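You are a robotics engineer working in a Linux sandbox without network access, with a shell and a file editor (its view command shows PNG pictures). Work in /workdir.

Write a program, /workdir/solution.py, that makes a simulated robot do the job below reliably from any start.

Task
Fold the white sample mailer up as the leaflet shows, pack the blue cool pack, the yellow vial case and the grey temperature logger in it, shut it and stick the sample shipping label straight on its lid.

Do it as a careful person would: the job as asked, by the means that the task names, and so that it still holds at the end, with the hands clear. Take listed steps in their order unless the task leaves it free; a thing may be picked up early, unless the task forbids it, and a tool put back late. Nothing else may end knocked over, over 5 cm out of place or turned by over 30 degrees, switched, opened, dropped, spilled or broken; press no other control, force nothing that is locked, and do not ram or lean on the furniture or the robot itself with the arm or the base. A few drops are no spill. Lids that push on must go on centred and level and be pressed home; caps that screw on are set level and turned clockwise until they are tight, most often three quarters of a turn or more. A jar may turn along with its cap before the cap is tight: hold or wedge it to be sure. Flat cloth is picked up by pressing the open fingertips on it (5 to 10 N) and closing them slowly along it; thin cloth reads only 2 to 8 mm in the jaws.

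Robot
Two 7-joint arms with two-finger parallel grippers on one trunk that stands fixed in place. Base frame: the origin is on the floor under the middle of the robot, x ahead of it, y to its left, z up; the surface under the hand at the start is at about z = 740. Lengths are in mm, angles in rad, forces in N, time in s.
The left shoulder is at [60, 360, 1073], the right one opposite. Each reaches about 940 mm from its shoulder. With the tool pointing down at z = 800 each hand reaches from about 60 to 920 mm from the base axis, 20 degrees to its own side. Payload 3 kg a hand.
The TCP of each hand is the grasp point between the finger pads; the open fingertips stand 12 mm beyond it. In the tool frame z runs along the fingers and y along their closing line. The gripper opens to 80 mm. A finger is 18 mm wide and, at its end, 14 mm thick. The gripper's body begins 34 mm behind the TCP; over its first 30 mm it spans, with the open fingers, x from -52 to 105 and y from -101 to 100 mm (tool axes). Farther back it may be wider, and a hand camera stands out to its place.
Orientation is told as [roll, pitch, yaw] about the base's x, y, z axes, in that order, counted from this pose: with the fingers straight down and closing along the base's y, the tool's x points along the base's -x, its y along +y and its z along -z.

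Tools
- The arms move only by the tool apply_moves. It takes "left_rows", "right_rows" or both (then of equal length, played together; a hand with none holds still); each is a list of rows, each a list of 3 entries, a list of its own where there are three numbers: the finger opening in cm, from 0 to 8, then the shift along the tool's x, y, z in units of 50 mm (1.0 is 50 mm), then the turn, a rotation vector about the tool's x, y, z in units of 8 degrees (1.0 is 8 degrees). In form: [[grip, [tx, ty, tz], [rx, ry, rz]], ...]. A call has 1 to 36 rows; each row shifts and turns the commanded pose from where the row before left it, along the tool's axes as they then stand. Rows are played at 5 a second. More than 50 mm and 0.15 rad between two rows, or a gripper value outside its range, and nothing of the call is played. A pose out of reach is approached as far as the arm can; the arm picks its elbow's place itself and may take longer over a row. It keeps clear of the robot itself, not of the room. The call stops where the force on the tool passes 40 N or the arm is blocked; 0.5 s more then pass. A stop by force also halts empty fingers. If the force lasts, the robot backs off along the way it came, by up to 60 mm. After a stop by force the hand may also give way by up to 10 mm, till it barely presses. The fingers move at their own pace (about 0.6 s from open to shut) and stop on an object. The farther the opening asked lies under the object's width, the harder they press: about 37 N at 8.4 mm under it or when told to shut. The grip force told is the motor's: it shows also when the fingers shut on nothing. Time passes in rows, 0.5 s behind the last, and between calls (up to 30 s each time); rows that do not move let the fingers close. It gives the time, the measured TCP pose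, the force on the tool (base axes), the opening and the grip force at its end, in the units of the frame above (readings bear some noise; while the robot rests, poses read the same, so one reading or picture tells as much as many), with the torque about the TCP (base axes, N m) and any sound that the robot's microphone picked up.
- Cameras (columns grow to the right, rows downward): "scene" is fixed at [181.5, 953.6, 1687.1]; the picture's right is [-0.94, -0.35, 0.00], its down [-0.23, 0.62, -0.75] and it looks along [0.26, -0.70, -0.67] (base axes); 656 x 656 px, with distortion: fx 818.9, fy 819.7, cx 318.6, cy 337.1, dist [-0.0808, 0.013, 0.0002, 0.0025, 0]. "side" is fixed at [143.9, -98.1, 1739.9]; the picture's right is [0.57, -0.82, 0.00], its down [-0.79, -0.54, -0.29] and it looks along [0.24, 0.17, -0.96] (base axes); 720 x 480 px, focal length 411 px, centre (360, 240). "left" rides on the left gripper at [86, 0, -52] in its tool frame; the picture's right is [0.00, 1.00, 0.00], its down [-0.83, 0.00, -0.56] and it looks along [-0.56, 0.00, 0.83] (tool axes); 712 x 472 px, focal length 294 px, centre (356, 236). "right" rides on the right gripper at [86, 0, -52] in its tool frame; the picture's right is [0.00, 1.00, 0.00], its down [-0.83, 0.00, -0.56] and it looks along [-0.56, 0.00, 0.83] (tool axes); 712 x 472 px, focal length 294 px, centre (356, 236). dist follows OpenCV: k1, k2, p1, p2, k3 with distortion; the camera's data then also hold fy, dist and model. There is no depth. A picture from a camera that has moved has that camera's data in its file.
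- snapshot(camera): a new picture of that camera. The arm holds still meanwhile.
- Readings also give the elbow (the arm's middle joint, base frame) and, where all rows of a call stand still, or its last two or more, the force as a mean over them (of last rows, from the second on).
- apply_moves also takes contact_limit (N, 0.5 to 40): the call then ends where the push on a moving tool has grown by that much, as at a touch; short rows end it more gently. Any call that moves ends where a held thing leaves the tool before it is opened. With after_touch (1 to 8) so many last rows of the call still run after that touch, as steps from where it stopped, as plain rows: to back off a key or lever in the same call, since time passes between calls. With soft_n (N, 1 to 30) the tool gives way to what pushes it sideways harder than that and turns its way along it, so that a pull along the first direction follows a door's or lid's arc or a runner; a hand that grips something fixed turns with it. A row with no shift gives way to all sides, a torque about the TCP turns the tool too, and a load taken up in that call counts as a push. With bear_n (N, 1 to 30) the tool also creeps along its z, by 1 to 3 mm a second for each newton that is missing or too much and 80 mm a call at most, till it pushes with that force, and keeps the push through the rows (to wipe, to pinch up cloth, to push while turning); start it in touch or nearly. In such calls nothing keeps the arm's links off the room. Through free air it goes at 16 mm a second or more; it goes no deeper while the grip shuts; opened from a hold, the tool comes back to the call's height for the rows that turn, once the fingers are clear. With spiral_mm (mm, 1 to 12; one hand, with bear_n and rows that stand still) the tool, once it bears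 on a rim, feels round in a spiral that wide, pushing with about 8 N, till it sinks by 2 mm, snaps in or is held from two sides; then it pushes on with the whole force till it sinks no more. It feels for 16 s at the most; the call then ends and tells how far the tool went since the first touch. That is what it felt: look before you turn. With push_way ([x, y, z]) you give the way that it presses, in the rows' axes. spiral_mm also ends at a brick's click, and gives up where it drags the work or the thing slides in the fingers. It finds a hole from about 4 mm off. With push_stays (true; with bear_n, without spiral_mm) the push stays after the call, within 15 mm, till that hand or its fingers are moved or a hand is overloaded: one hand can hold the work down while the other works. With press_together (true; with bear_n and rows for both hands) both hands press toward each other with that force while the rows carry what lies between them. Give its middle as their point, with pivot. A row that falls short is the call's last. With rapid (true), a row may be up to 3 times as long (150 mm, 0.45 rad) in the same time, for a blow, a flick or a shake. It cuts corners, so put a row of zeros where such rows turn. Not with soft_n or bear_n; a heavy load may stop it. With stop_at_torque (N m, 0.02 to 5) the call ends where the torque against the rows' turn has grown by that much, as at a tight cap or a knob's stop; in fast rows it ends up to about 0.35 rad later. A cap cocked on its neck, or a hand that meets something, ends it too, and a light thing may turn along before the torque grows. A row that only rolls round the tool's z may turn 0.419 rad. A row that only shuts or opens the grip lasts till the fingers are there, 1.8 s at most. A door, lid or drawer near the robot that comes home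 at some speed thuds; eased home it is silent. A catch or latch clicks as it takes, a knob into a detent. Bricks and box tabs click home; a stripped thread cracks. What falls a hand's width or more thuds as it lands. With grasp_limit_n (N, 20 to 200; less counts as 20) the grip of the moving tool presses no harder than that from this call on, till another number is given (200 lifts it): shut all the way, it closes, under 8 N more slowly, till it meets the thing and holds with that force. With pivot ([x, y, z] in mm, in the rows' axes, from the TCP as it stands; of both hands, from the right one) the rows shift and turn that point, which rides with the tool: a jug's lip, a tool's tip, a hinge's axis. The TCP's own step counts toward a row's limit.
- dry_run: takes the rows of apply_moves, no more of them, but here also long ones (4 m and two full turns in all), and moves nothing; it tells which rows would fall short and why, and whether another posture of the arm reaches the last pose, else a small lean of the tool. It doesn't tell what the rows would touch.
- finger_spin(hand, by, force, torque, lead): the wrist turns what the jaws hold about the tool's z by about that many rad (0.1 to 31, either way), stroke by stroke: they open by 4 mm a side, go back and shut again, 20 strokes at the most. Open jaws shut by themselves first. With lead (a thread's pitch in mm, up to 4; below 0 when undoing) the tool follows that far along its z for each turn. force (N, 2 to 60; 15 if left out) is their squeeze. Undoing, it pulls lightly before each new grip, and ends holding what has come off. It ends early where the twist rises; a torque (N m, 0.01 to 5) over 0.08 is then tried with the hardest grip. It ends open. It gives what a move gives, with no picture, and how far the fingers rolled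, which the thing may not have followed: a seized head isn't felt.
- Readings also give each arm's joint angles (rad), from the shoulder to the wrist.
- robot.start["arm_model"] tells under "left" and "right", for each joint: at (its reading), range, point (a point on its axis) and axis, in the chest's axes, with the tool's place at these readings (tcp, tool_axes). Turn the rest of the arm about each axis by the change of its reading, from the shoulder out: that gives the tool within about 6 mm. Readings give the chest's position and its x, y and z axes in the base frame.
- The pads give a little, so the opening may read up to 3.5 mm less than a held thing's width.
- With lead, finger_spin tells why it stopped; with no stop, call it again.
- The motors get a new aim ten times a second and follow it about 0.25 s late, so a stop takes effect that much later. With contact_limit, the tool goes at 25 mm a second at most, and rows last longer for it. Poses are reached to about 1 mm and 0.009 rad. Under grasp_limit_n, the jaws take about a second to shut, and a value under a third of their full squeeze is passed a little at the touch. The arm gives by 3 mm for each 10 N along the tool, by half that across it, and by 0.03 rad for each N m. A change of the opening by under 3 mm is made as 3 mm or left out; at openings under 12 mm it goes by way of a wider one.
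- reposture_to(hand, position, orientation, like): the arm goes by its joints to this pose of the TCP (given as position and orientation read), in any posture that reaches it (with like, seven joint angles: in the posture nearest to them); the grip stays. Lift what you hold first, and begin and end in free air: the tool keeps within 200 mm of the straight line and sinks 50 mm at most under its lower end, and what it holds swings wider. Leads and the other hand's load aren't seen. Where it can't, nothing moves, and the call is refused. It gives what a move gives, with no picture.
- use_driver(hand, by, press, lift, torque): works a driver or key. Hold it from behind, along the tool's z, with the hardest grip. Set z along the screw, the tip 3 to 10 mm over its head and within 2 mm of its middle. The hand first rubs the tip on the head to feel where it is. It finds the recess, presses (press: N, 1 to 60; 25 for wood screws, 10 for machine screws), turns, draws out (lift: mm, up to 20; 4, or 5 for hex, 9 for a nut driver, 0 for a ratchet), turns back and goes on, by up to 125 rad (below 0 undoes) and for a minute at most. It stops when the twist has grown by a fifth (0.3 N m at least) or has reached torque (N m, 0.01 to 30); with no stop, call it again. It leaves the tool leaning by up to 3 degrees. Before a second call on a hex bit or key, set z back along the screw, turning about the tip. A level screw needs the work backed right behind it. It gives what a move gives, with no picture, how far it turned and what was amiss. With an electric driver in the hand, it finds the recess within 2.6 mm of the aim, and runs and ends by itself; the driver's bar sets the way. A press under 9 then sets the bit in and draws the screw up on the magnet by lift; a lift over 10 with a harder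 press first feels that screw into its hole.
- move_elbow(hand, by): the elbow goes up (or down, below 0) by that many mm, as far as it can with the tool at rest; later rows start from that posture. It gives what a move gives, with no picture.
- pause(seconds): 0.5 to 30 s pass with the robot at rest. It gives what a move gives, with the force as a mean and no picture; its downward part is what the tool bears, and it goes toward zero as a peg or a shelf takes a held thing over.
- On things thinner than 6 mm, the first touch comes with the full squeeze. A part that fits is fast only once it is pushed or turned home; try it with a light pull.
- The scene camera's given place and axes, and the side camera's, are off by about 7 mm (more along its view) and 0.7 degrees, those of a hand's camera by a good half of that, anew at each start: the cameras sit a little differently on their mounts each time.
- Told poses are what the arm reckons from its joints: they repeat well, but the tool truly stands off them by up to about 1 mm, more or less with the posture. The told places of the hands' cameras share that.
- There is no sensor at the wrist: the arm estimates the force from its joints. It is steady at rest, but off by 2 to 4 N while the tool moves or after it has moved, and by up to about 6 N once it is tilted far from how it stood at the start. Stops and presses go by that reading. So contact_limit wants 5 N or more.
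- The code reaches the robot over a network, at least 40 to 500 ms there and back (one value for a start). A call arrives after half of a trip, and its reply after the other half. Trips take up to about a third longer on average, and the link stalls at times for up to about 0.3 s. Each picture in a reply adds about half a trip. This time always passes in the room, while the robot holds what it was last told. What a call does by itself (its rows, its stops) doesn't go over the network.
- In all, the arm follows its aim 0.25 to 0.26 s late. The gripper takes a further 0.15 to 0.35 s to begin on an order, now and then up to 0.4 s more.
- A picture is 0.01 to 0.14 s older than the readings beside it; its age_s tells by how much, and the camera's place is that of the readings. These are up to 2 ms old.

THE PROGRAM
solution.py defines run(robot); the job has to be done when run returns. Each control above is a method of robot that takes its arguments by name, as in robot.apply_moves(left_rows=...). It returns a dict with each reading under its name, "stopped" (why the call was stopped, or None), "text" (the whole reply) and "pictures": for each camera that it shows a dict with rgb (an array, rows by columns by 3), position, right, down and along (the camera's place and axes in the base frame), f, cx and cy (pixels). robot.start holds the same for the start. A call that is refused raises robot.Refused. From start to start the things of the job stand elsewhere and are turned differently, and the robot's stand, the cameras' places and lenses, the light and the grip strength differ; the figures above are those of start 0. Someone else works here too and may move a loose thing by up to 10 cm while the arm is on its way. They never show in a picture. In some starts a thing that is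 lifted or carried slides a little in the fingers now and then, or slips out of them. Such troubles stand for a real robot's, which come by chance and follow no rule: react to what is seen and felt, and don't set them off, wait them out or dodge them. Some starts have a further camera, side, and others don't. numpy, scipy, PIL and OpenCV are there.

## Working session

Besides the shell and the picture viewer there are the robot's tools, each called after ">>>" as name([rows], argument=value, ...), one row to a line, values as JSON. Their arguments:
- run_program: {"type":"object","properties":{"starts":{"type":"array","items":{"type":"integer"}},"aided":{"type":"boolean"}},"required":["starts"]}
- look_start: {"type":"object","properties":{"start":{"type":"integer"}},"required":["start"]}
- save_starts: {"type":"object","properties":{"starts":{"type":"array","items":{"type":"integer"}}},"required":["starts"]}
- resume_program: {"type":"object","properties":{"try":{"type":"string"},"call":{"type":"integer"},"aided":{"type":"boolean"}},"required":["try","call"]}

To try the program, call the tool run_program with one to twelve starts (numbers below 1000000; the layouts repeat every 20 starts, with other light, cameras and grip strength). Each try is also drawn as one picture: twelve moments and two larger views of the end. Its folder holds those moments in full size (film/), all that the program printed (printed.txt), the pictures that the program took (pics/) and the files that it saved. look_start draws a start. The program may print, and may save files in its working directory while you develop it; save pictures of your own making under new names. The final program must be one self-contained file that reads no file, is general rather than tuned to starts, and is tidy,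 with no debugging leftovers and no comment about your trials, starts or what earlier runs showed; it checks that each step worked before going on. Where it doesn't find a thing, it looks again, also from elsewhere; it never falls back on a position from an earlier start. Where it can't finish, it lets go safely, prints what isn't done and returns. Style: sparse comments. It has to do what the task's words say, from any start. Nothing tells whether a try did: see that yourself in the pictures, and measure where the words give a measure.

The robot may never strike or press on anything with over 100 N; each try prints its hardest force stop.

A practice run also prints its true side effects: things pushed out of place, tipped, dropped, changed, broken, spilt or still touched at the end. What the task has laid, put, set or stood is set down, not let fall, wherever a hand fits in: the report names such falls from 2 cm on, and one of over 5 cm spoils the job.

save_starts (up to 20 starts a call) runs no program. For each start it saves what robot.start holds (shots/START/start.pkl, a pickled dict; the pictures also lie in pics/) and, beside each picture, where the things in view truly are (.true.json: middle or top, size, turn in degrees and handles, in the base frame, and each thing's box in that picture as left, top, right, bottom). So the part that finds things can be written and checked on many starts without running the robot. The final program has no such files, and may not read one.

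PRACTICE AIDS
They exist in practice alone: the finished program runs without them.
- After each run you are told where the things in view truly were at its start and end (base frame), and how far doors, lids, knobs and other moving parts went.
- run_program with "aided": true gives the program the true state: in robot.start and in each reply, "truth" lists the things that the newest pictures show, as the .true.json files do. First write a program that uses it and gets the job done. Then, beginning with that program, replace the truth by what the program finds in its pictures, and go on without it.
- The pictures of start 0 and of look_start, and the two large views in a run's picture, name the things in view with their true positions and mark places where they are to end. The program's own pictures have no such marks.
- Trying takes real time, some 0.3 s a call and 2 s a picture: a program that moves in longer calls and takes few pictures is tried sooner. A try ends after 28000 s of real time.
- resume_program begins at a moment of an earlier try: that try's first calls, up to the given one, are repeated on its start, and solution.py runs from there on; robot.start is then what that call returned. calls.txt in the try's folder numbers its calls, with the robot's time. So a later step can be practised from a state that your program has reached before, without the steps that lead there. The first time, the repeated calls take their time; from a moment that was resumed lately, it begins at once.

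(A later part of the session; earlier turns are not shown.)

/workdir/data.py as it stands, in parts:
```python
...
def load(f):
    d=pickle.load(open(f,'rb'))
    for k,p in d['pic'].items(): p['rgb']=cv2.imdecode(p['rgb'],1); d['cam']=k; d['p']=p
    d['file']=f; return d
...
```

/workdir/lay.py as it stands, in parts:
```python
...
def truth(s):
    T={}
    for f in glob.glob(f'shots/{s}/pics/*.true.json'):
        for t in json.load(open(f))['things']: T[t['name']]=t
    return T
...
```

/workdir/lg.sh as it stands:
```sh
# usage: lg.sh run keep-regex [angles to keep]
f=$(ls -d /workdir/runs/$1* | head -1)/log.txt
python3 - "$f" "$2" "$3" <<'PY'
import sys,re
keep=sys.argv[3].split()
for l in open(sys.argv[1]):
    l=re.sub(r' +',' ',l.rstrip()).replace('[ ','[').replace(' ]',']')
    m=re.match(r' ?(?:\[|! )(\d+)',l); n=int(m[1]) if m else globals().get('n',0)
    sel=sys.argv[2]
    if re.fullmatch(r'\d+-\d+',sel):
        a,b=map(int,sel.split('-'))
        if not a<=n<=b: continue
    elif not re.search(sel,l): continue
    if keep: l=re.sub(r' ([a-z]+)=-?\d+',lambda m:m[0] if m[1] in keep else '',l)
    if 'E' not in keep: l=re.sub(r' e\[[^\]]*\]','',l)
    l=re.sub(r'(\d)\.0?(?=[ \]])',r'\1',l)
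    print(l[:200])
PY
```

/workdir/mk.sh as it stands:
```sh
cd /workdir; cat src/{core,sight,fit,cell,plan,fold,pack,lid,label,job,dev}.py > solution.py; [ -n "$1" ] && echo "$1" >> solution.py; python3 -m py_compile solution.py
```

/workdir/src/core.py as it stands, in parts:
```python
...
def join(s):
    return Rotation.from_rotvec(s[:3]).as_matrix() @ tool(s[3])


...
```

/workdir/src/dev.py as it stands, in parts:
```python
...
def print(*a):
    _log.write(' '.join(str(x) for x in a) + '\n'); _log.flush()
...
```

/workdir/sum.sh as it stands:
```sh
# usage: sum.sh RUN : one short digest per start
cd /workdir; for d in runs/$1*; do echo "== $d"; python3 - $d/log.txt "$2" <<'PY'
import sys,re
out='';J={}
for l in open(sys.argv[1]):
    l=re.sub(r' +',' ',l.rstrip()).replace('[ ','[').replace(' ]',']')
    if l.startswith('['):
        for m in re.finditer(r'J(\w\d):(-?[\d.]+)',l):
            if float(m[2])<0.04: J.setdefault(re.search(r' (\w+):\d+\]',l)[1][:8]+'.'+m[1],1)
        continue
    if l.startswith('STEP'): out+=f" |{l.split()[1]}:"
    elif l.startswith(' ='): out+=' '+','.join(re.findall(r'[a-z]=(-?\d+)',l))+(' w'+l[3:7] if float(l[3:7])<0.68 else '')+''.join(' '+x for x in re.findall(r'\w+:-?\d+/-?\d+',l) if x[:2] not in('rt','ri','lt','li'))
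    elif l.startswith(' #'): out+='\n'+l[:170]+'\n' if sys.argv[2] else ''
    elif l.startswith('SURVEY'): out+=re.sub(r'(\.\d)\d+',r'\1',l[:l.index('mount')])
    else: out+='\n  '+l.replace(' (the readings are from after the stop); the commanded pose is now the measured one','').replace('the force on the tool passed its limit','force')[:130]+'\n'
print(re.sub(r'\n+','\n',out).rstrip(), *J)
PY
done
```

```bash
cd /workdir; ./lg.sh 075 "69-140" "fw bw"
```

```text
[69 fold_front:953] l[-170.8 30.2 183.5] F[1 0 0] g0 Jr4:0.04 r[200.5 -60.4 181.9] F[1 1 0] g0 | box [0.4 -1.5 2] y-0.3 t0
[71 fold_front:955] r[42.9 -132.6 39.4] F[2 -1 1] g0 | box [0.4 -1.5 2] y-0.3 t0
[72 fold_front:957] r[42.8 -117.8 -19.7] F[2 0 0] g0 | box [0.4 -0.5 2] y-0.3 t0
[73 hold_down:898] Jl1:0.04 l[0.4 -18.4 22.6] F[1 0 -1] g0 | box [0.4 -0.5 2] y-0.3 t0
[74 hold_down:899] Jl1:0.10 l[-0.1 -18.4 17.6] F[0 -1 6] g0 | box [0.4 -0.5 1] y-0.3 t0
[75 press:279] l[-0.1 -18.4 17.4] F[-3 -4 19] g0 | box [0.4 -0.5 1] y-0.3 t0
[76 fold_front:959] l[0.3 -15.4 17.5] F[-2 2 17] g0 r[43.4 -112.8 12.1] F[1 0 1] g0 | box [0.4 3.5 1] y0.7 t0 fw=26
[77 ease:282] l[-0.6 -18.3 35.4] F[0 0 -1] g0 | box [0.4 2.5 2] y0.7 t0 fw=26
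[78 hold_down:898] l[0.9 14.4 23.8] F[0 0 0] g0 | box [0.4 2.5 2] y0.7 t0 fw=26
[79 hold_down:899] l[0.2 14.5 17.6] F[-2 -1 6] g0 | box [0.4 2.5 1] y0.7 t0 fw=26
[80 press:279] l[0.3 14.5 17.4] F[-5 -3 18] g0 | box [0.4 2.5 1] y0.7 t0 fw=26
[81 fold_front:964] l[1.3 16.7 17.3] F[-3 3 17] g0 r[42.6 -42.1 32.4] F[-1 -7 0] g0 | box [2.5 5.5 1] y1.7 t0 fw=131
[82 fold_front:965] l[1.4 16.7 17.3] F[-2 3 16] g0 r[42.7 -41.8 32.4] F[-1 -7 0] g0 | box [2.5 5.5 1] y1.7 t0 fw=131
[83 fold_front:966] l[1.4 16.7 17.3] F[-2 3 17] g0 Jr4:0.11 r[153.1 -95.3 97.6] F[1 -2 1] g0 | box [2.5 5.5 1] y1.7 t0 fw=78
[84 ease:282] l[0.2 14.1 35.6] F[0 0 -1] g0 | box [2.4 4.5 2] y1.7 t0 fw=78
 ! 85 right hand OOR: row 4 (row 4: the arm would meet the robot's body; short by 5 mm and 0 rad)
[85 both_sides:714] l[-1.2 -63.7 168.1] F[0 0 -1] g0 Jr4:0.01 r[153.3 -171.9 174.3] F[0 -1 0] g0 | box [2 -73 2] y1.7 t0 fw=78
[86 both_sides:714] l[-1 -64 319.8] F[0 0 -1] g80 | box [2 -73 2] y1.7 t0 fw=78
[87 untwist:261] | box [2 -73 2] y1.7 t0 fw=78
 ! 88 right hand OOR: row 1 (row 1: the arm would meet the robot's body; short by 36 mm and 0 rad)
[88 both_sides:714] Jr4:0.01 r[153.4 -171.5 174.1] F[1 -2 1] g80 | box [2 -73 2] y1.7 t0 fw=78
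[89 untwist:261] | box [2 -73 2] y1.7 t0
[90 both_sides:714] l[-139.1 -21.5 212.2] F[-1 1 -1] g80 r[140.1 -22.3 211.5] F[1 -2 -2] g80 | box [2 -73 2] y1.7 t0
 = 0.77 [353 40.1 -88] err [1 -1] -0.0
STEP 2 creasing the back wall call 92
[93 lift_back:973] l[-101.5 101.6 86] F[0 -1 1] g0 r[191.6 -40.5 183.1] F[1 1 1] g40 | box [1 -1 2] y-0 t0
[94 __init__:917] Jr4:0.04 r[68 -77.3 136.8] F[3 0 -2] g40 | box [1 -1 2] y-0 t0 fw=78
 ! 96 right hand OOR: row 2 (row 2: joint 1, 6 at its end (1 is at the shoulder); short by 11 mm and 0 rad)
[96 __init__:919] Jr1:0.01 r[67.8 -71 110.9] F[4 0 -2] g40 | box [1 -1 2] y-0 t0 fw=78
creasing the back wall: out of reach
[97 back_out:250] l[-101.4 101.5 86.2] F[1 0 -2] g0 | box [1 -1 2] y-0 t0 fw=78
[98 back_out:250] l[-118.9 91.1 110] F[0 0 -1] g0 | box [1 -1 2] y-0 t0 fw=78
[99 back_out:250] l[-135.6 81 133.9] F[1 1 -2] g0 | box [1 -1 2] y-0 t0 fw=78
[100 back_out:250] l[-153.2 70.1 158.1] F[0 0 -2] g0 | box [1 -1 2] y-0 t0 fw=78
[101 retreat:763] l[-153 69.9 199.7] F[0 0 -1] g0 | box [1 -1 2] y-0 t0 fw=78
 ! 102 right hand OOR: row 1 (row 1: joint 1, 6 at its end (1 is at the shoulder); short by 9 mm and 0 rad)
[102 back_out:250] Jr1:0.00 r[68.2 -71.1 109.6] F[2 0 -2] g40 | box [1 -1 2] y-0 t0 fw=78
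[103 retreat:761] Jr1:0.00 r[68.3 -71.1 109.6] F[2 0 -2] g56 | box [1 -1 2] y-0 t0 fw=78
[104 retreat:762] Jr4:0.04 r[95.7 -82.7 161.2] F[3 0 -2] g56 | box [1 -1 2] y-0 t0 fw=78
[105 retreat:763] Jr4:0.05 r[95.8 -82.9 199.5] F[4 -1 -2] g56 | box [1 -1 2] y-0 t0 fw=78
[106 both_sides:714] l[-139 -21.2 211.2] F[0 0 -2] g80 r[139.3 -21.1 211.5] F[1 -2 0] g80 | box [-1.5 -73 2] y-0 t0
 = 0.78 [352.9 40.2 -88] err [1.2 -1] -0.0
[109 lift_back:973] l[-101.6 101.6 86] F[1 1 0] g0 r[190.1 -39.8 182.4] F[2 -1 1] g40 | box [1.2 -1 2] y-0 t0
[110 __init__:917] r[66.1 -76.5 136.5] F[3 -1 -2] g40 | box [1.2 -1 2] y-0 t0 fw=78
[112 __init__:919] r[66 -68 46.4] F[3 -2 -1] g40 | box [1.2 -1 2] y-0 t0 fw=78
[113 __init__:920] r[65.8 -67.9 46.5] F[2 -3 -1] g3 | box [1.2 -1 2] y-0 t0 fw=77
[114 hold_down:898] l[-101.6 101.9 24.6] F[0 0 0] g0 | box [1.2 -1 2] y-0 t0 fw=77
[115 hold_down:899] l[-101.1 101.4 18.4] F[1 -1 3] g0 | box [1.2 -1 2] y-0 t0 fw=77
[116 press:279] l[-101 101.6 17.6] F[-2 -4 15] g0 | box [1.2 -1 2] y-0 t0 fw=77
[117 lift_back:980] l[-100.4 102.9 17.6] F[-1 0 15] g0 r[67.4 81.6 145.8] F[4 -2 -1] g3 | box [5.1 53.9 59] y4 t78 bw=77 fw=61
[118 lift_back:981] l[-100.4 102.9 17.6] F[-1 0 14] g0 | box [5.1 53.9 59] y4 t78 bw=77 fw=61
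[119 lift_back:982] l[-100.6 102.8 17.6] F[-1 -1 15] g0 r[65.3 -7.3 127.3] F[1 -1 -2] g3 | box [2.9 18 44] y2 t41 bw=40 fw=68
[120 lift_back:984] l[-291.9 82.5 169.3] F[0 1 -1] g0 | box [3.9 20 44] y1 t40 bw=39 fw=70
[121 lift_back:986] r[65.5 -67.7 47.4] F[2 0 -1] g3 | box [1.2 0 2] y-1 t0 bw=37 fw=77
[122 release:932] r[65.5 -67.8 47.5] F[2 0 -1] g3 | box [1.2 0 2] y-1 t0 bw=37 fw=77
[123 release:933] r[65.5 -67.9 46.6] F[3 -1 -3] g30 | box [1.2 -1 1] y-1 t0 bw=37 fw=77
[124 release:934] r[66 -77.3 147.4] F[3 -2 -3] g30 | box [1.2 -1 1] y-1 t0 bw=37 fw=77
[125 both_sides:714] l[-139.6 -21.4 211.2] F[-1 0 -2] g80 r[139.8 -21.6 210.7] F[3 1 -2] g80 | box [-1.4 -73 1] y-1 t0
 = 0.72 [353.1 40 -88.7] err [1 -1.2] -0.3
STEP 3 folding the back wall call 127
[128 fold_back:998] l[-261.2 61.1 231.5] F[1 1 -1] g0 r[172.5 -1 143.9] F[3 -1 -1] g76 | box [1 -1.2 1] y-0.3 t0 bw=37 fw=77
[130 hold_down:898] r[173.7 -0.3 23.7] F[0 -1 -1] g76 | box [1 -1.2 1] y-0.3 t0 bw=37 fw=77
[131 hold_down:899] r[173 0.5 17.9] F[1 -2 4] g76 | box [1 -1.2 2] y-0.3 t0 bw=37 fw=77
[132 press:279] r[173 0.5 17.6] F[0 -3 17] g76 | box [1 -0.2 2] y-0.3 t0 bw=37 fw=77
[133 fold_back:1001] l[-112.4 180.1 55.9] F[0 -1 -2] g0 r[173 0.5 17.6] F[-1 -3 18] g76 | box [1 -0.2 2] y-0.3 t0 bw=37
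[134 fold_back:1002] l[-113.8 -25.6 91.1] F[1 2 -2] g0 r[172.9 0.6 17.6] F[1 -5 19] g76 | box [1 -2.2 1] y0.7 t0
[135 fold_back:1003] r[172.9 0.6 17.6] F[1 -5 18] g76 | box [1 -2.2 1] y0.7 t0
[136 fold_back:1004] l[-162.5 96 120.1] F[0 -1 -2] g0 r[172.9 0.7 17.6] F[2 -4 18] g76 | box [1 -2.2 2] y0.7 t0
[137 fold_back:1005] Jl4:0.10 l[-250.9 20.9 211.6] F[0 0 -2] g40 r[172.9 0.7 17.6] F[1 -4 18] g76 | box [1 -1.2 2] y0.7 t0 bw=78 fw=77
[138 ease:282] r[173.3 0.2 35.6] F[1 -1 -1] g76 | box [1 -1.2 2] y0.7 t0 bw=78 fw=77
[139 both_sides:714] l[-139.4 -20.6 210.8] F[0 0 -1] g80 r[139 -23.2 210.9] F[3 0 0] g80 | box [-0.6 -73 2] y0.7 t0
 = 0.68 [352.9 40 -88.4] err [1 -0.9] 0.4
DONE
```

```bash
cd /workdir; cat ik.py; cat t5.py | head -40; cat fake.py | head -40
```

```text
import pickle,sys
exec(open('src/core.py').read())
np.set_printoptions(precision=2,suppress=True,linewidth=200)
S=pickle.load(open('shots/3/start.pkl','rb'));M=S['arm_model'];C=vec(0,0,1073)
def fk(h,q):
    m=M[h];R=np.eye(3);t=np.zeros(3);J=[]
    for i in range(7):
        a=R@m['axis'][i];p=R@m['point'][i]+t;J.append((a,p))
        Q=Rotation.from_rotvec(a*(q[i]-m['at'][i])).as_matrix();R=Q@R;t=Q@(t-p)+p
    return R@m['tcp']+t+C,R@np.array(m['tool_axes']).T,J
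def ik(h,p,R,q):
    q=np.array(q,float);rg=np.array(M[h]['range'])
    for it in range(30):
        P,Q,J=fk(h,q);e=np.r_[(p-P)/300,Rotation.from_matrix(R@Q.T).as_rotvec()]
        Jm=np.array([np.r_[np.cross(a,P-C-o)/300,a] for a,o in J]).T
        q+=np.linalg.pinv(Jm,1e-3)@e
        if np.linalg.norm(e)<1e-5: break
    return q
def reach(h,p,R):
    q=M[h]['at'];p0,R0,_=fk(h,q);a,b=split(R0,h),split(R,h)
    for t in np.linspace(0,1,25): q=ik(h,p0+(p-p0)*t,join(a+(b-a)*t),q)
    rg=np.array(M[h]['range']);return q,np.minimum(q-rg[:,0],rg[:,1]-q)
if __name__=='__main__':
    print(M['right']['range'],M['right']['axis'][6],M['right']['at'])
    F=rot(Z,-90)
    for x in (430,600):
      for hd,l,tw in ((0,45,180),(0,60,180),(180,25,180),(90,25,90),(-90,0,0),(-90,30,-90),(90,0,0),(90,50,-90),(-90,50,90),(-90,45,180),(90,45,180)):
        q,m=reach('left',vec(x,30,770),F@tool(hd,l,tw));print(x,(hd,l,tw),q,'margin',m.min().round(2),m.argmin()+1)
# offline planner check on all layouts
import sys,time,os
from lay import truth
src=open('solution.py').read().split('# ---- development only')[0]; exec(src)
np.set_printoptions(precision=0,suppress=True,linewidth=200)
edges=[300,450,350,450,400,300,400,250,400,400,300,350,250,350,300,400,400,300,400,350]
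IN={'cool pack':'blue cool pack','vial case':'yellow vial case','logger':'grey temperature logger'}
tp=lambda t: dict(x=t['centre'][0],y=t['centre'][1],yaw=t['yaw'])
class R0: start={'left_position':[450,200,950],'right_position':[450,-200,950],'left_orientation':[0,0,0],'right_orientation':[0,0,0],'left_opening':80,'right_opening':80}
class C(Cell):
    def reaches(s,h,p): return True
    def attempt(s,*a,**k): pass
def take(cell,name,g):
    cell.frame(*spot(cell.places[name])); cell.note=f"{name[:4]} {g.hand[0]} c{g.cost:.0f} w{g.width:.0f} lean{np.degrees(np.arccos(-g.pose[1][2,2])):.0f} {vec(*spot(cell.places[name]))[:2]}"
def bring(cell,g,path,v): len(sys.argv)>2 and print('     ',cell.note,'->',(cell.origin+cell.axes@(path[1][0]-g.pose[0]))[:2],'lift',round(path[0][0][2]-g.pose[0][2]))
for s in eval(sys.argv[1]):
    T=truth(s); c=C(R0); c.edge=edges[s]; c.box.update(tp(T['white sample mailer'])); c.feeder=tp(T['sample shipping label']); c.leaflet=dict(x=c.edge+(476 if s==16 else 450),y=0,yaw=-90)
    c.places={n:tp(T[t]) for n,t in IN.items()}; t0=time.time(); choose_places(c)
    print(s,vec(*c.start),vec(*c.home),len(route(c)),round(np.hypot(c.home[0]-60,c.home[1]-360)),round(np.hypot(c.home[0]-60,c.home[1]+360)),in_the_way(c))
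    try:
        for _ in range(5):
            if in_the_way(c): clear_bench(c)
    except GiveUp as e: print('   GIVEUP',e)
    if in_the_way(c) or time.time()-t0>6: print('    left',in_the_way(c),f'{time.time()-t0:.0f}s')
import sys,time
import fitarm as FA
from lay import truth
exec(open('solution.py').read().split('# ---- development only')[0])
np.set_printoptions(precision=0,suppress=True,linewidth=200)
XA=np.load('arm.npy'); AM=FA.M
class Fake:
    def __init__(s):
        s.q={h:np.array(AM[h]['at']) for h in HANDS};s.p={h:FA.fk(h,s.q[h])[:2] for h in HANDS};s.g={h:80 for h in HANDS};s.start=s.state();s.said={}
    def state(s):
        d=dict(stopped=None,text='',clock=0,heard='click')
        for h in HANDS:
            d[h+'_position']=s.p[h][0];d[h+'_orientation']=Rotation.from_matrix(s.p[h][1]@DOWN.T).as_euler('xyz');d[h+'_opening']=max(3,s.g[h])
        return d
    def frames(s,h):
        P,Q,J=FA.fk(h,s.q[h]);w=J[4][1]+FA.C;a5,a6,a7=J[4][0],J[5][0],J[6][0]
        return [(P,Q),(w,np.array([np.cross(a6,a7),a6,a7]).T),(w,np.array([np.cross(a6,a5),a6,a5]).T)]
    def apply_moves(s,**kw):
        rows={h:kw[h+'_rows'] for h in HANDS if h+'_rows' in kw};G=999;Jm=(9,0,0);W=999;E=0;n=len(next(iter(rows.values())))
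        for k in range(n):
            for h,r in rows.items():
                g,t,w=r[k];p,R=s.p[h];s.p[h]=p+R@np.array(t)*50,R@Rotation.from_rotvec(np.array(w)*np.radians(8)).as_matrix();s.g[h]=g*10
                assert np.linalg.norm(t)<=1.001 and np.linalg.norm(w)*np.radians(8)<=0.1501,('row too long',t,w)
                if k%3 and k<n-1: continue
                q=s.q[h].copy();q[2]+=0.3*(AM[h]['at'][2]-q[2]);q=s.q[h]=FA.ik(h,*s.p[h],q);rg=np.array(AM[h]['range']);m=np.minimum(q-rg[:,0],rg[:,1]-q)
                Jm=min(Jm,(round(m.min(),2),h,int(m.argmin())+1));F=s.frames(h);W=min(W,F[1][0][0],F[0][0][0]-210*F[0][1][0,2]);E=max(E,np.linalg.norm(F[0][0]-s.p[h][0]))
            if not(k%3 and k<n-1): G=min(G,FA.gap(XA,FA.pack([(s.frames('left'),s.frames('right'))]))[0])
        f=sys._getframe(1)
        while f.f_code.co_name in('go','attempt','bear','ease','travel','bring','hold_down'): f=f.f_back
        if G<LIM or Jm[0]<0.05 or W<150 or E>2: print(f'  {f.f_code.co_name}:{f.f_lineno}',f'gap {G:.0f}'*int(G<LIM),f'{Jm[1][0]} j{Jm[2]} {Jm[0]}'*int(Jm[0]<0.05),f'wrist x {W:.0f}'*int(W<150),f'err {E:.0f}'*int(E>2),end=';')
        return s.state()
    def pause(s,**k): return s.state()
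    def dry_run(s,**kw):
        (k,rows),=kw.items();h=k[:-5];p,R=s.p[h];q=s.q[h].copy();rg=np.array(AM[h]['range']);assert len(rows)<=36
        for g,t,w in rows:
            p,R=p+R@np.array(t)*50,R@Rotation.from_rotvec(np.array(w)*np.radians(8)).as_matrix();q[2]+=0.3*(AM[h]['at'][2]-q[2]);q=FA.ik(h,p,R,q)
            if np.minimum(q-rg[:,0],rg[:,1]-q).min()<0 or np.linalg.norm(FA.fk(h,q)[0]-p)>2: print(' (dry no)',end=''); return dict(text='short by')
        return dict(text='')
LIM=15
edges=[300,450,350,450,400,300,400,250,400,400,300,350,250,350,300,400,400,300,400,350]
```

```bash
cd /workdir; bash sum.sh 068_start32; bash sum.sh 068_start22; bash sum.sh 068_start28
```

```text
== runs/068_start32
 |-1:SURVEY 252.0 [388.3 -8.7 272.7] start [345. 65. -90.] home [445. 160. -90.]  |0: |1:   76 |2: 76,37 |3: 77,2 |4:
   ! 118 right hand OOR: row 1 (row 1: joint 1 at its end (1 is at the shoulder); short by 22.0 mm and 0.0 rad)
  moving the mailer: out of reach
   ! 121 right hand OOR: row 1 (row 1: joint 1 at its end (1 is at the shoulder); short by 11.0 mm and 0.0 rad)
 75 75
   ! 151 left hand OOR: row 9 (row 9: the arm would meet the robot's body; short by 5.0 mm and 0.052 rad)
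  folding the left ears: out of reach
   ! 152 left hand OOR: row 1 (row 1: the arm would meet the robot's body; short by 11.0 mm and 0.052 rad)
   ! 166 right hand OOR: row 6 (row 6: joint 5, 6 at its end (1 is at the shoulder); short by 15.0 mm and 0.07 rad)
   ! 169 right hand OOR: row 1 (row 1: joint 5, 6 at its end (1 is at the shoulder); short by 35.0 mm and 0.0 rad)
 76,73,87,1
   ! 184 left hand OOR: row 17 (row 17: the arm would meet the other arm; short by 5.0 mm and 0.0 rad)
  folding the left ears: out of reach
   ! 185 left hand OOR: row 1 (row 1: the arm would meet the other arm; short by 7.0 mm and 0.0 rad)
   ! 199 right hand OOR: row 6 (row 6: joint 5, 6 at its end (1 is at the shoulder); short by 15.0 mm and 0.07 rad)
   ! 202 right hand OOR: row 1 (row 1: joint 5, 6 at its end (1 is at the shoulder); short by 35.0 mm and 0.0 rad)
 76,72,87,66
   ! 214 left hand OOR: row 17 (row 17: the arm would meet the other arm; short by 5.0 mm and 0.0 rad)
  folding the left ears: out of reach
   ! 215 left hand OOR: row 1 (row 1: the arm would meet the other arm; short by 7.0 mm and 0.0 rad)
   ! 229 right hand OOR: row 6 (row 6: joint 5, 6 at its end (1 is at the shoulder); short by 13.0 mm and 0.07 rad)
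   ! 232 right hand OOR: row 1 (row 1: joint 5, 6 at its end (1 is at the shoulder); short by 35.0 mm and 0.0 rad)
 76,72,87,66
   ! 244 left hand OOR: row 17 (row 17: the arm would meet the other arm; short by 5.0 mm and 0.0 rad)
  folding the left ears: out of reach
   ! 245 left hand OOR: row 1 (row 1: the arm would meet the other arm; short by 9.0 mm and 0.0 rad)
   ! 259 right hand OOR: row 6 (row 6: joint 5, 6 at its end (1 is at the shoulder); short by 13.0 mm and 0.07 rad)
   ! 262 right hand OOR: row 1 (row 1: joint 5, 6 at its end (1 is at the shoulder); short by 35.0 mm and 0.0 rad)
 77,71,87,66
  GIVEUP folding the left ears folding the left ears failed 4 times hold_dow.r1 press.r1 fold_bac.r1 carry.l4 __init__.r1 back_out.l4 retreat.l4 back_out.r1 retreat.r1 fold_ear.l4 both_sid.r6 both_sid.r5
== runs/068_start22
 |-1:SURVEY 349.8 [468.7 37.5 252.2] start [442.9 0. -90.] home [512.9 40. -90.]  |0: |1:  
   ! 58 stopped in row 5 (left hand): force at 40 N
  folding the front wall: stopped in row 5 (left hand): force at 40 N
 22  75 |2: 76,38 |3: 78,1 |4:
   ! 182 right hand OOR: row 6 (row 6: joint 6, 7 at its end (1 is at the shoulder); short by 9.0 mm and 0.052 rad)
   ! 185 right hand OOR: row 1 (row 1: joint 6, 7 at its end (1 is at the shoulder); short by 32.0 mm and 0.0 rad)
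 76 76,73,87,87 |5: 76,73,86,87 |6: 29 |7:
   ! 262 heard: click, click
 90,90,89,89,88 lfe:88/78 |8: 22 |9:
   ! 296 stopped in row 7 (left hand): the held thing left the tool; the commanded pose is now the measured one
   ! 301 heard: click, click
 91,89,89,90,89 |10:  |11:
   ! 341 heard: thud / stopped in row 5 (left hand): the held thing left the tool; the commanded pose is now the measured one
  packing the vial case: the item slipped out of the fingers
 
  packing the vial case: the fingers missed the vial case
   |12:  |13: 2,96 |14: 0,99,52 |15:
   ink 0.00
   ink 0.00
   ink 0.00
   ink 0.00
 92,88 |16:
   ink 0.34
   ink 0.24
   ink 0.31
   ink 0.23
   ink 0.23
   ink 0.21
 92 |17:
   ink 0.28
   ink 0.23
 92
  DONE __init__.r1 lift_bac.r6 release.r6 release.r1 carry.r1 both_sid.r6
== runs/068_start28
 |-1:SURVEY 400.1 [558.3 -39. 244.6] start [493.2 0. -90.] home [503.2 15. -90.]  |0: |1: 
   ! 63 stopped in row 14 (right hand): force at 40 N
   fit reach 14 worth 0.21 [495.8 0.4 265.3]
   fit reach 154 worth 0.86 [496.2 -0.5 246.9]
   70 |2: 70,38 |3: 78,1 |4:
   ! 163 right hand OOR: row 1 (row 1: joint 1, 6 at its end (1 is at the shoulder); short by 11.0 mm and 0.035 rad)
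  moving the mailer: out of reach
   ! 166 right hand OOR: row 1 (row 1: joint 1, 6 at its end (1 is at the shoulder); short by 7.0 mm and 0.017 rad)
 68 68,73,85,89 |5:
   ! 203 left hand OOR: row 2 (row 2: joint 1, 6 at its end (1 is at the shoulder); short by 6.0 mm and 0.0 rad)
  folding the right ears: out of reach
   ! 206 left hand OOR: row 1 (row 1: joint 1, 6 at its end (1 is at the shoulder); short by 9.0 mm and 0.0 rad)
 68,73,-2,1 68,72,88,87 |6: 27 |7: 67
   ! 272 stopped in row 6 (right hand): the held thing left the tool; the commanded pose is now the measured one
   ! 277 heard: click, click
 88,89,89,89,88 |8: 26 |9:
   ! 313 stopped in row 8 (left hand): the held thing left the tool; the commanded pose is now the measured one
   ! 317 heard: click, click
 91,89,89,90,88 |10:  |11:  |12:  |13: 2,97 |14: 1,99,51 |15:
   ink 0.00
   ink 0.00
   ink 0.00
   ink 0.00
 92,88 |16:
   ink 0.36
   ink 0.27
   ink 0.35
   ink 0.34
   ink 0.34
   ink 0.43
 106 |17:
   ink 0.31
   ink 0.43
 106
  DONE __init__.r1 lift_bac.r6 release.r1 carry.r1 back_out.r1 retreat.r1 __init__.l1 back_out.l6 retreat.l6 press_la.r1
```

```bash
cd /workdir; python3 ik.py | head -1; cat > q1.py <<'E'
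import sys,glob,pickle,numpy as np
np.set_printoptions(precision=2,suppress=True,linewidth=200)
for f in sorted(glob.glob(f'runs/{sys.argv[1]}*/shot*.pkl')):
    z=pickle.load(open(f,'rb')); h=list(z['pic'])[0]; r=z['read']
    print(f[-8:-4],z['step'][:22].ljust(22),'/'.join(z['stack'][:2])[:22].ljust(22),h[0],np.array(r[h+'_position']).round(),np.array(r[h+'_joint angles']),np.array(r[h+'_elbow']).round())
E
python3 q1.py 075; python3 q1.py 068_start32 | head -70
```

```text
[[-2.86234, 2.86234], [-1.72788, 1.72788], [-2.86234, 2.86234], [0.10472, 3.03687], [-2.86234, 2.86234], [-0.57596, 3.12414], [-3.64774, 2.07694]] [0.0007, 0.0001, -1.0] [0.09582, -0.24051, 0.09983, 2.3466, 0.02758, 1.03376, 0.17855]
0070 folding the front wall glance/fold_front      l [377. 212. 924.] [ 1.3  -0.53 -0.99  2.83 -0.67  0.75 -2.22] [  94.  495. 1369.]
0091 folding the front wall both_sides/look        l [403. 180. 952.] [ 1.19 -0.53 -0.92  2.89 -0.36  0.39 -0.6 ] [  78.  491. 1371.]
0092 folding the front wall both_sides/look        r [404. -99. 952.] [ 1.26 -0.29 -0.68  2.79  0.08  0.3  -0.72] [ 101. -403. 1394.]
0095 creasing the back wall glance/__init__        r [278. -31. 877.] [ 2.67 -0.15 -1.77  3.   -0.05 -0.38 -0.76] [ 153. -317. 1383.]
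0107 creasing the back wall both_sides/look        l [399. 178. 951.] [ 1.14 -0.5  -0.84  2.9  -0.29  0.37 -0.61] [  72.  480. 1376.]
0108 creasing the back wall both_sides/look        r [ 409. -100.  952.] [ 0.64 -0.21  0.01  2.74  0.56  0.38 -1.11] [  70. -351. 1399.]
0111 creasing the back wall glance/__init__        r [279. -29. 876.] [ 1.48  0.02 -0.35  2.63  2.35  0.04 -2.87] [  95. -278. 1387.]
0126 creasing the back wall both_sides/look        l [399. 179. 951.] [ 0.99 -0.45 -0.63  2.91 -0.01  0.36 -0.81] [  59.  451. 1387.]
0127 creasing the back wall both_sides/look        r [ 408. -100.  951.] [ 0.73 -0.21 -0.08  2.75  0.54  0.37 -1.1 ] [  74. -357. 1399.]
0129 folding the back wall  glance/fold_back       r [ 356. -132.  884.] [ 0.93 -0.15 -0.27  2.85  1.05  0.35 -1.91] [  96. -349. 1397.]
0140 folding the back wall  both_sides/look        l [401. 179. 951.] [ 0.93 -0.42 -0.54  2.9   0.11  0.36 -0.91] [  56.  437. 1390.]
0141 folding the back wall  both_sides/look        r [ 405. -100.  951.] [ 0.67 -0.22 -0.01  2.76  0.56  0.36 -1.09] [  69. -354. 1399.]
0002 surveying the bench    overview/survey        l [ 520.  388. 1052.] [ 0.15 -0.24 -0.16  2.39 -0.21  1.   -1.46] [  65.  373. 1399.]
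0003 surveying the bench    overview/survey        r [ 520. -389. 1052.] [ 0.16 -0.24 -0.18  2.39 -0.21  1.   -1.46] [  65. -374. 1399.]
0005 surveying the bench    survey/survey          l [506.  55. 973.] [ 0.48  0.1   0.12  2.21 -0.02  0.83 -1.75] [ 156.  299. 1379.]
0007 surveying the bench    survey/survey          l [407.  54. 973.] [ 0.53 -0.11  0.2   2.48  0.03  0.77 -0.09] [  90.  324. 1396.]
0009 surveying the bench    survey/survey          l [407. -45. 972.] [ 0.57  0.09  0.3   2.23 -0.04  0.83  1.68] [ 137.  282. 1381.]
0012 surveying the bench    survey/survey          r [507. -46. 972.] [ 0.5   0.12  0.12  2.19 -0.02  0.83 -1.73] [ 159. -295. 1377.]
0014 surveying the bench    survey/survey          r [407. -45. 972.] [ 0.55 -0.09  0.18  2.46  0.03  0.77 -0.07] [  95. -320. 1395.]
0016 surveying the bench    survey/survey          r [408.  54. 972.] [ 0.61  0.11  0.27  2.21 -0.04  0.83  1.69] [ 140. -277. 1379.]
0022 clearing the bench     take/set_aside         l [506. 290. 859.] [ 0.22  0.13 -0.06  2.56  0.02  0.46  0.88] [ 181.  338. 1376.]
0034 clearing the bench     take/set_aside         l [395. 366. 859.] [ 0.04 -0.14 -0.06  2.93 -0.02  0.35  0.85] [  96.  364. 1398.]
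0043 folding the front wall both_sides/look        l [398. 128. 950.] [ 0.81 -0.3  -0.23  2.84  0.38  0.32 -0.93] [  62.  385. 1399.]
0044 folding the front wall both_sides/look        r [ 411. -148.  952.] [ 0.98 -0.33 -0.5   2.83  0.24  0.36 -1.  ] [  74. -411. 1395.]
0046 folding the front wall glance/slide_blank     l [452. 156. 865.] [ 0.28  0.09  0.21  2.6  -0.53  0.46  1.02] [ 161.  313. 1380.]
0047 folding the front wall glance/slide_blank     r [ 324. -173.  866.] [ 0.5  -0.13  0.13  2.83 -0.04  0.66  0.62] [  90. -331. 1397.]
0055 folding the front wall both_sides/look        l [404. 204. 952.] [ 0.93 -0.48 -0.65  2.92 -0.02  0.39 -0.9 ] [  48.  459. 1384.]
0056 folding the front wall both_sides/look        r [405. -74. 951.] [ 0.91 -0.19 -0.21  2.73  0.45  0.31 -0.94] [  86. -354. 1398.]
0058 folding the front wall glance/fold_front      l [375. 236. 922.] [ 1.1  -0.5  -0.85  2.87 -0.59  0.7  -2.34] [  68.  481. 1376.]
0074 folding the front wall both_sides/look        l [402. 204. 952.] [ 0.97 -0.49 -0.7   2.92 -0.08  0.4  -0.85] [  51.  467. 1381.]
0075 folding the front wall both_sides/look        r [406. -73. 952.] [ 1.29 -0.22 -0.64  2.74  0.22  0.29 -0.79] [ 106. -378. 1396.]
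0078 creasing the back wall glance/__init__        r [280.  -4. 877.] [ 2.38 -0.79 -1.73  2.71 -2.    0.46  0.68] [ 285. -462. 1287.]
0096 creasing the back wall both_sides/look        l [398. 202. 952.] [ 0.84 -0.47 -0.53  2.94  0.07  0.38 -0.91] [  39.  447. 1387.]
0097 creasing the back wall both_sides/look        r [409. -77. 951.] [ 1.53 -0.28 -0.93  2.73 -0.02  0.31 -0.66] [ 124. -402. 1390.]
0099 folding the back wall  glance/fold_back       r [ 361. -110.  884.] [ 1.86 -0.38 -1.37  2.89  0.03  0.15 -1.17] [ 167. -435. 1372.]
0113 folding the back wall  both_sides/look        l [399. 201. 951.] [ 0.81 -0.45 -0.47  2.93  0.16  0.38 -0.98] [  38.  437. 1390.]
0114 folding the back wall  both_sides/look        r [407. -76. 952.] [ 1.53 -0.28 -0.92  2.73 -0.03  0.31 -0.64] [ 124. -404. 1390.]
0117 folding the left ears  glance/__init__        r [278.   1. 880.] [ 2.85 -0.37 -1.7   2.86  0.77 -0.43 -1.44] [ 202. -317. 1364.]
0126 folding the left ears  both_sides/look        l [397. 202. 952.] [ 1.08 -0.56 -0.87  2.93 -0.38  0.41 -0.59] [  57.  499. 1368.]
0127 folding the left ears  both_sides/look        r [410. -75. 952.] [ 0.7  -0.17 -0.01  2.7   0.54  0.36 -1.06] [  82. -342. 1398.]
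0130 folding the left ears  glance/__init__        r [280.   2. 877.] [ 1.18  0.09 -0.02  2.53  2.44  0.01 -2.96] [ 104. -259. 1381.]
0139 folding the left ears  both_sides/look        l [425. 299. 952.] [ 0.99 -0.69 -1.11  2.86 -0.52  0.58 -0.82] [  28.  546. 1340.]
0140 folding the left ears  both_sides/look        r [423.  21. 952.] [ 1.18  0.03 -0.36  2.49  0.44  0.33 -0.79] [ 119. -292. 1387.]
0143 folding the left ears  glance/__init__        r [366. 102. 877.] [ 0.99  0.34  0.17  2.25  1.69 -0.08 -2.2 ] [ 148. -199. 1343.]
0175 folding the left ears  both_sides/look        l [423. 297. 952.] [ 1.13 -0.91 -1.28  2.83 -0.85  0.73 -0.59] [  31.  607. 1285.]
0176 folding the left ears  both_sides/look        r [424.  20. 952.] [ 1.05  0.02 -0.23  2.49  0.43  0.34 -0.78] [ 120. -293. 1387.]
0179 folding the left ears  glance/__init__        r [367. 102. 878.] [ 0.73  0.35  0.43  2.3   1.47 -0.13 -2.03] [ 170. -214. 1344.]
0205 folding the left ears  both_sides/look        l [424. 298. 952.] [ 1.   -0.71 -1.12  2.87 -0.55  0.58 -0.81] [  27.  550. 1336.]
0206 folding the left ears  both_sides/look        r [421.  18. 952.] [ 1.05  0.02 -0.23  2.5   0.42  0.33 -0.77] [ 119. -295. 1388.]
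0209 folding the left ears  glance/__init__        r [366.  99. 877.] [ 0.77  0.34  0.38  2.33  1.38 -0.11 -1.92] [ 165. -215. 1346.]
0235 folding the left ears  both_sides/look        l [422. 297. 952.] [ 0.99 -0.7  -1.11  2.87 -0.55  0.58 -0.81] [  26.  548. 1338.]
0236 folding the left ears  both_sides/look        r [419.  19. 951.] [ 1.04  0.02 -0.21  2.5   0.42  0.33 -0.76] [ 118. -295. 1388.]
0239 folding the left ears  glance/__init__        r [362.  98. 877.] [ 0.77  0.34  0.4   2.3   1.52 -0.12 -2.06] [ 165. -213. 1345.]
0265 folding the left ears  both_sides/look        l [420. 296. 952.] [ 0.98 -0.69 -1.08  2.88 -0.52  0.58 -0.82] [  24.  544. 1341.]
0266 folding the left ears  both_sides/look        r [420.  17. 952.] [ 1.08  0.01 -0.26  2.5   0.42  0.33 -0.78] [ 118. -296. 1388.]
```

```bash
cd /workdir; bash mk.sh; sed -n 1,200p fitarm.py | head -60; python3 t5.py "range(20)"
```

```text
from ik import *
import json,pickle
from scipy.optimize import least_squares
def frames(h,p,R):
    q,_=reach(h,np.array(p),np.array(R));P,Q,J=fk(h,q)
    w=J[4][1]+C;a5,a6,a7=J[4][0],J[5][0],J[6][0]
    return [(P,Q),(w,np.array([np.cross(a6,a7),a6,a7]).T),(w,np.array([np.cross(a6,a5),a6,a5]).T)]
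L=np.array([0,0,0,0,0,0,1,1,1,2,2,2])
x0=np.array([[0,0,-10,25],[0,70,-65,40],[0,-70,-65,40],[90,0,-60,30],[0,0,-130,55],[0,0,-70,40],[88,0,0,55],[88,0,-50,55],[0,0,0,65],[0,50,0,65],[0,-50,0,65],[0,0,-100,60]],float)
def pack(K):
    return [np.array([[k[s][l][i] for l in L] for k in K]) for s in (0,1) for i in (0,1)]
def gap(x,T):
    x=x.reshape(-1,4);A=T[0]+np.einsum('kjab,jb->kja',T[1],x[:,:3]);B=T[2]+np.einsum('kjab,jb->kja',T[3],x[:,:3])
    return (np.linalg.norm(A[:,:,None]-B[:,None],axis=-1)-x[:,3,None]-x[:,3]).min((1,2))
if __name__=='__main__':
    D=[d for d in json.load(open('dry.json')) if 'other' in d['why'] and d['short'] and float(d['short'])<24]
    T=pack([(frames('left',*d['left']),frames('right',np.array(d['right'][0])-vec(0,float(d['short']),0),d['right'][1])) for d in D])
    f=lambda x:np.r_[gap(x,T),0.06*(x-x0.ravel())]
    best=min((least_squares(f,x0.ravel()+np.random.default_rng(k).normal(0,12,x0.size),loss='soft_l1',f_scale=4,max_nfev=60) for k in range(16)),key=lambda s:s.cost)
    print(best.x.reshape(-1,4).round().tolist(),np.percentile(gap(best.x,T),[2,10,50,90,98]));np.save('arm.npy',best.x)
0 [393.  40. -90.] [473. 120. -90.] 2 478 633 ['cool pack', 'vial case', 'logger']
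1 [543.   0. -90.] [543.   5. -90.] 1 599 605 ['vial case']
2 [443.   0. -90.] [513.  40. -90.] 1 555 604 ['cool pack']
3 [543.   0. -90.] [543.  65. -90.] 1 566 643 ['cool pack', 'vial case']
4 [493. 110. -90.] [553. 180. -90.] 1 525 731 ['cool pack', 'vial case', 'logger']
5 [393.   0. -90.] [513.  80. -90.] 1 533 632 ['cool pack', 'vial case']
6 [493.   0. -90.] [493.   5. -90.] 1 560 566 ['cool pack', 'vial case', 'logger']
7 [343.  40. -90.] [463.  75. -90.] 1 494 593 ['cool pack', 'vial case', 'logger']
8 [493.   0. -90.] [503.  15. -90.] 1 561 580 ['cool pack', 'vial case', 'logger']
9 [493.   0. -90.] [533.  50. -90.] 1 566 626 ['cool pack', 'vial case']
10 [393.  30. -90.] [513. 125. -90.] 1 510 664 ['cool pack', 'vial case']
11 [443.   0. -90.] [513.  20. -90.] 1 566 591 ['cool pack', 'vial case']
12 [343.  65. -90.] [443. 160. -90.] 1 432 646 ['cool pack', 'vial case']
13 [443.   0. -90.] [533.  60. -90.] 1 560 633 ['cool pack', 'vial case']
14 [393.   0. -90.] [513.  45. -90.] 1 552 608 ['cool pack', 'vial case']
15 [493.   0. -90.] [543.  70. -90.] 1 563 647 ['cool pack', 'vial case']
16 [493.   0. -90.] [493. -20. -90.] 2 576 551 ['cool pack', 'vial case', 'logger']
17 [393.  25. -90.] [513. 115. -90.] 1 515 656 ['vial case']
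18 [493.  55. -90.] [553. 120. -90.] 1 548 688 ['cool pack', 'vial case']
19 [443.   0. -90.] [493.   0. -90.] 1 563 563 ['cool pack', 'vial case']
```

```bash
cd /workdir; python3 - <<'E'
from lay import truth
edges=[300,450,350,450,400,300,400,250,400,400,300,350,250,350,300,400,400,300,400,350]
for s in range(20):
    T=truth(s); l=T['sample shipping label']; f=T.get('label feeder'); le=T.get('mailer leaflet')
    print(s,edges[s],'label',l['centre'][:2],l['yaw'],'leaflet',le and le['centre'][:2])
E
./lg.sh 068_start32 "141-190" "lbe lfe" | cut -c1-170
```

```text
0 300 label [551.0, -265.0] -123.0 leaflet None
1 450 label [793.0, -368.0] -89.0 leaflet None
2 350 label [591.0, -346.0] -115.0 leaflet None
3 450 label [709.0, -341.0] -67.0 leaflet None
4 400 label [699.0, -197.0] -102.0 leaflet None
5 300 label [504.0, -383.0] -67.0 leaflet None
6 400 label [690.0, -371.0] -94.0 leaflet None
7 250 label [585.0, -297.0] -121.0 leaflet [794.0, -6.0]
8 400 label [683.0, -377.0] -75.0 leaflet None
9 400 label [644.0, -321.0] -123.0 leaflet None
10 300 label [661.0, -286.0] -67.0 leaflet None
11 350 label [649.0, -354.0] -106.0 leaflet None
12 250 label [507.0, -257.0] -81.0 leaflet [791.0, 142.0]
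13 350 label [635.0, -350.0] -67.0 leaflet [922.0, 78.0]
14 300 label [602.0, -366.0] -66.0 leaflet None
15 400 label [775.0, -297.0] -116.0 leaflet None
16 400 label [654.0, -437.0] -64.0 leaflet None
17 300 label [666.0, -287.0] -73.0 leaflet None
18 400 label [671.0, -290.0] -65.0 leaflet None
19 350 label [618.0, -394.0] -78.0 leaflet None
[141 fold_ears:1033] l[-280.2 -19 222.8] F[-3 3 -1] g80 | box [-0.2 0.8 1] y0.3 t0
[142 __init__:917] r[57.5 -79 137] F[1 0 0] g40 | box [-0.2 0.8 1] y0.3 t0
[144 __init__:919] r[57.5 -67.9 46.5] F[0 0 0] g40 | box [-0.2 0.8 1] y0.3 t0
[145 __init__:920] r[57.8 -67.8 46.6] F[0 0 0] g3 | box [-0.2 0.8 2] y0.3 t0
[146 steady:928] r[57.2 -56.2 48] F[2 -3 11] g3 | box [-0.2 0.8 1] y-0.7 t0
[147 fold_ears:1037] l[-136 129 27] F[-3 3 -1] g80 r[57.3 -56.1 48] F[0 -1 10] g3 | box [-0.2 -0.2 2] y0.3 t0 lbe=2
[148 fold_ears:1038] l[-111.8 29.6 33.5] F[-1 0 0] g80 r[57.3 -56.1 47.8] F[1 -1 9] g3 | box [-0.2 0.8 1] y-0.7 t0 lbe=146
[149 fold_ears:1039] r[57.3 -56.3 47.4] F[2 -1 8] g3 | box [-0.2 0.8 1] y-0.7 t0 lbe=145
[150 fold_ears:1040] l[-158.2 0.1 94] F[-2 0 0] g80 r[57.3 -56.3 47.3] F[1 -1 9] g3 | box [-0.2 0.8 1] y-0.7 t0 lbe=86
 ! 151 left hand OOR: row 9 (row 9: the arm would meet the robot's body; short by 5 mm and 0.052 rad)
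[151 fold_ears:1042] Jl4:0.01 l[-136.2 -87.6 105.7] F[-2 1 -1] g80 r[57.3 -56.1 47.2] F[3 -2 8] g3 | box [-0.2 -0.2 1] y0.3 t0
folding the left ears: out of reach
 ! 152 left hand OOR: row 1 (row 1: the arm would meet the robot's body; short by 11 mm and 0.052 rad)
[152 back_out:250] Jl4:0.01 l[-136.2 -87.3 105.7] F[-2 1 -1] g80 r[57.3 -56 47.2] F[3 -2 8] g3 | box [-0.2 -0.2 1] y0.3 t0
[153 retreat:761] Jl4:0.01 l[-136.2 -87.3 105.7] F[-2 1 -1] g80 r[57.2 -56 47.2] F[3 -2 8] g3 | box [-0.2 -0.2 1] y0.3 t0
[154 retreat:762] Jl4:0.00 l[-150.1 -91.2 164.3] F[-1 3 0] g80 r[57.2 -56 47.1] F[3 -2 8] g3 | box [-0.2 -0.2 1] y0.3 t0
[155 retreat:763] Jl4:0.03 l[-149.9 -91 200.2] F[1 1 0] g80 r[57.2 -56 47.1] F[2 -1 7] g3 | box [-0.2 0.8 1] y0.3 t0
[156 back_out:250] r[57.7 -57 47.1] F[0 0 -1] g3 | box [-0.2 -0.2 2] y-0.7 t0
[157 back_out:250] r[58 -59.9 47.3] F[0 1 0] g3 | box [-0.2 0.8 2] y-0.7 t0
[158 back_out:250] r[58.3 -64.2 46.3] F[0 1 1] g3 | box [0.8 -0.2 2] y-0.7 t0
[159 back_out:250] r[58 -68.4 46.1] F[0 0 0] g40 | box [-0.2 -1.2 1] y0.3 t0
[160 back_out:250] r[57.7 -68.6 63.8] F[0 0 -1] g40 | box [-0.2 -1.2 1] y0.3 t0
[161 back_out:250] r[58.3 -67.5 81] F[-1 -1 -1] g40 | box [-0.2 -1.2 1] y0.3 t0
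[162 back_out:250] r[57.5 -71.7 99.3] F[-1 -1 -1] g40 | box [-0.2 -1.2 1] y0.3 t0
[163 back_out:250] r[57.9 -74.6 117.4] F[0 0 -2] g40 | box [-0.2 -1.2 1] y0.3 t0
[164 back_out:250] r[57.9 -78.5 135.6] F[0 0 0] g40 | box [-0.2 -1.2 1] y0.3 t0
[165 retreat:763] Jr6:0.12 r[58.1 -76.9 198.7] F[0 0 -2] g40 | box [-0.2 -1.2 1] y0.3 t0 lbe=86
 ! 166 right hand OOR: row 6 (row 6: joint 5, 6 at its end (1 is at the shoulder); short by 15 mm and 0.07 rad)
[166 both_sides:714] l[-140.1 -21.8 211] F[1 2 -1] g80 Jr6:0.00 r[127.1 -29.5 209.8] F[0 -1 0] g80 | box [-0.2 -1.2 1] y0.3 t0 lbe=86
[167 both_sides:714] l[-140.3 -21.5 320.7] F[1 3 1] g80 | box [-0.2 -1.2 1] y0.3 t0
[168 untwist:261] | box [-0.2 -1.2 1] y0.3 t0
 ! 169 right hand OOR: row 1 (row 1: joint 5, 6 at its end (1 is at the shoulder); short by 35 mm and 0 rad)
[169 both_sides:714] Jr6:0.00 r[127.6 -29.7 210.7] F[0 -1 -2] g80 | box [-0.2 -1.2 1] y0.3 t0
[170 untwist:261] | box [-0.2 -1.2 1] y0.3 t0 lbe=86
[171 both_sides:714] l[-140.1 -21.1 211.7] F[-1 3 0] g80 r[138.6 -20.2 212.1] F[-1 0 0] g80 | box [-0.2 -1.2 1] y0.3 t0 lbe=86
[172 both_sides:717] l[-330.4 -30 333.4] F[0 2 -1] g80 | box [-0.2 -1.2 1] y0.3 t0
[173 untwist:261] | box [-0.2 -1.2 1] y0.3 t0
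[174 both_sides:719] l[-138.5 -23.1 211.5] F[0 0 -1] g80 | box [-0.2 -1.2 1] y0.3 t0 lbe=86
 = 0.75 [443.5 158.5 -90.4] lbe=87 lfe=1 err [-0.5 0.5] 0.4
[177 fold_ears:1033] l[-279 -20.5 222.2] F[0 2 0] g80 | box [-0.5 0.5 1] y0.4 t0
[178 __init__:917] r[57 -76.6 137.7] F[-1 0 0] g40 | box [-0.5 0.5 1] y0.4 t0
[180 __init__:919] r[58.1 -67.7 46.5] F[0 0 2] g40 | box [-0.5 0.5 1] y0.4 t0
[181 __init__:920] r[58.6 -67.9 46.9] F[0 0 2] g3 | box [0.5 0.5 2] y-0.6 t0
[182 steady:928] r[58.9 -55.9 48.3] F[1 -3 12] g3 | box [0.5 0.5 1] y0.4 t0
[183 fold_ears:1042] l[-125.6 -124.5 40.7] F[1 2 -1] g80 r[59 -55.8 48.2] F[1 -3 10] g3 | box [0.5 0.5 1] y0.4 t0
 ! 184 left hand OOR: row 17 (row 17: the arm would meet the other arm; short by 5 mm and 0 rad)
[184 fold_ears:1043] l[-89.4 -66.7 40.8] F[-2 3 0] g80 r[58.6 -55.5 48.1] F[3 -2 10] g3 | box [0.4 1.5 1] y-0.6 t0 lbe=86 lfe=117
folding the left ears: out of reach
 ! 185 left hand OOR: row 1 (row 1: the arm would meet the other arm; short by 7 mm and 0 rad)
[185 back_out:250] l[-89.5 -66.6 40.7] F[-2 3 -1] g80 r[58.6 -55.6 48.1] F[4 -3 12] g3 | box [0.4 1.5 1] y-0.6 t0 lbe=86 lfe=116
[186 retreat:761] l[-89.5 -66.6 40.8] F[-2 3 0] g80 r[58.6 -55.7 48.1] F[3 -2 10] g3 | box [0.4 1.5 2] y-0.6 t0 lbe=86 lfe=116
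[187 retreat:762] l[-105 -66.7 98.1] F[-1 1 -1] g80 r[58.7 -55.9 48] F[0 -1 10] g3 | box [0.5 0.5 2] y0.4 t0 lbe=86 lfe=65
[188 retreat:763] l[-105.3 -67.3 200] F[0 1 0] g80 r[58.7 -55.9 48] F[1 -2 10] g3 | box [0.5 0.5 1] y-0.6 t0 lfe=65
[189 back_out:250] r[58.9 -55.9 48] F[1 -2 2] g3 | box [0.5 0.5 2] y-0.6 t0 lfe=65
[190 back_out:250] r[58.2 -59.9 47.8] F[0 2 3] g3 | box [-0.5 0.5 2] y-0.6 t0 lfe=65
```

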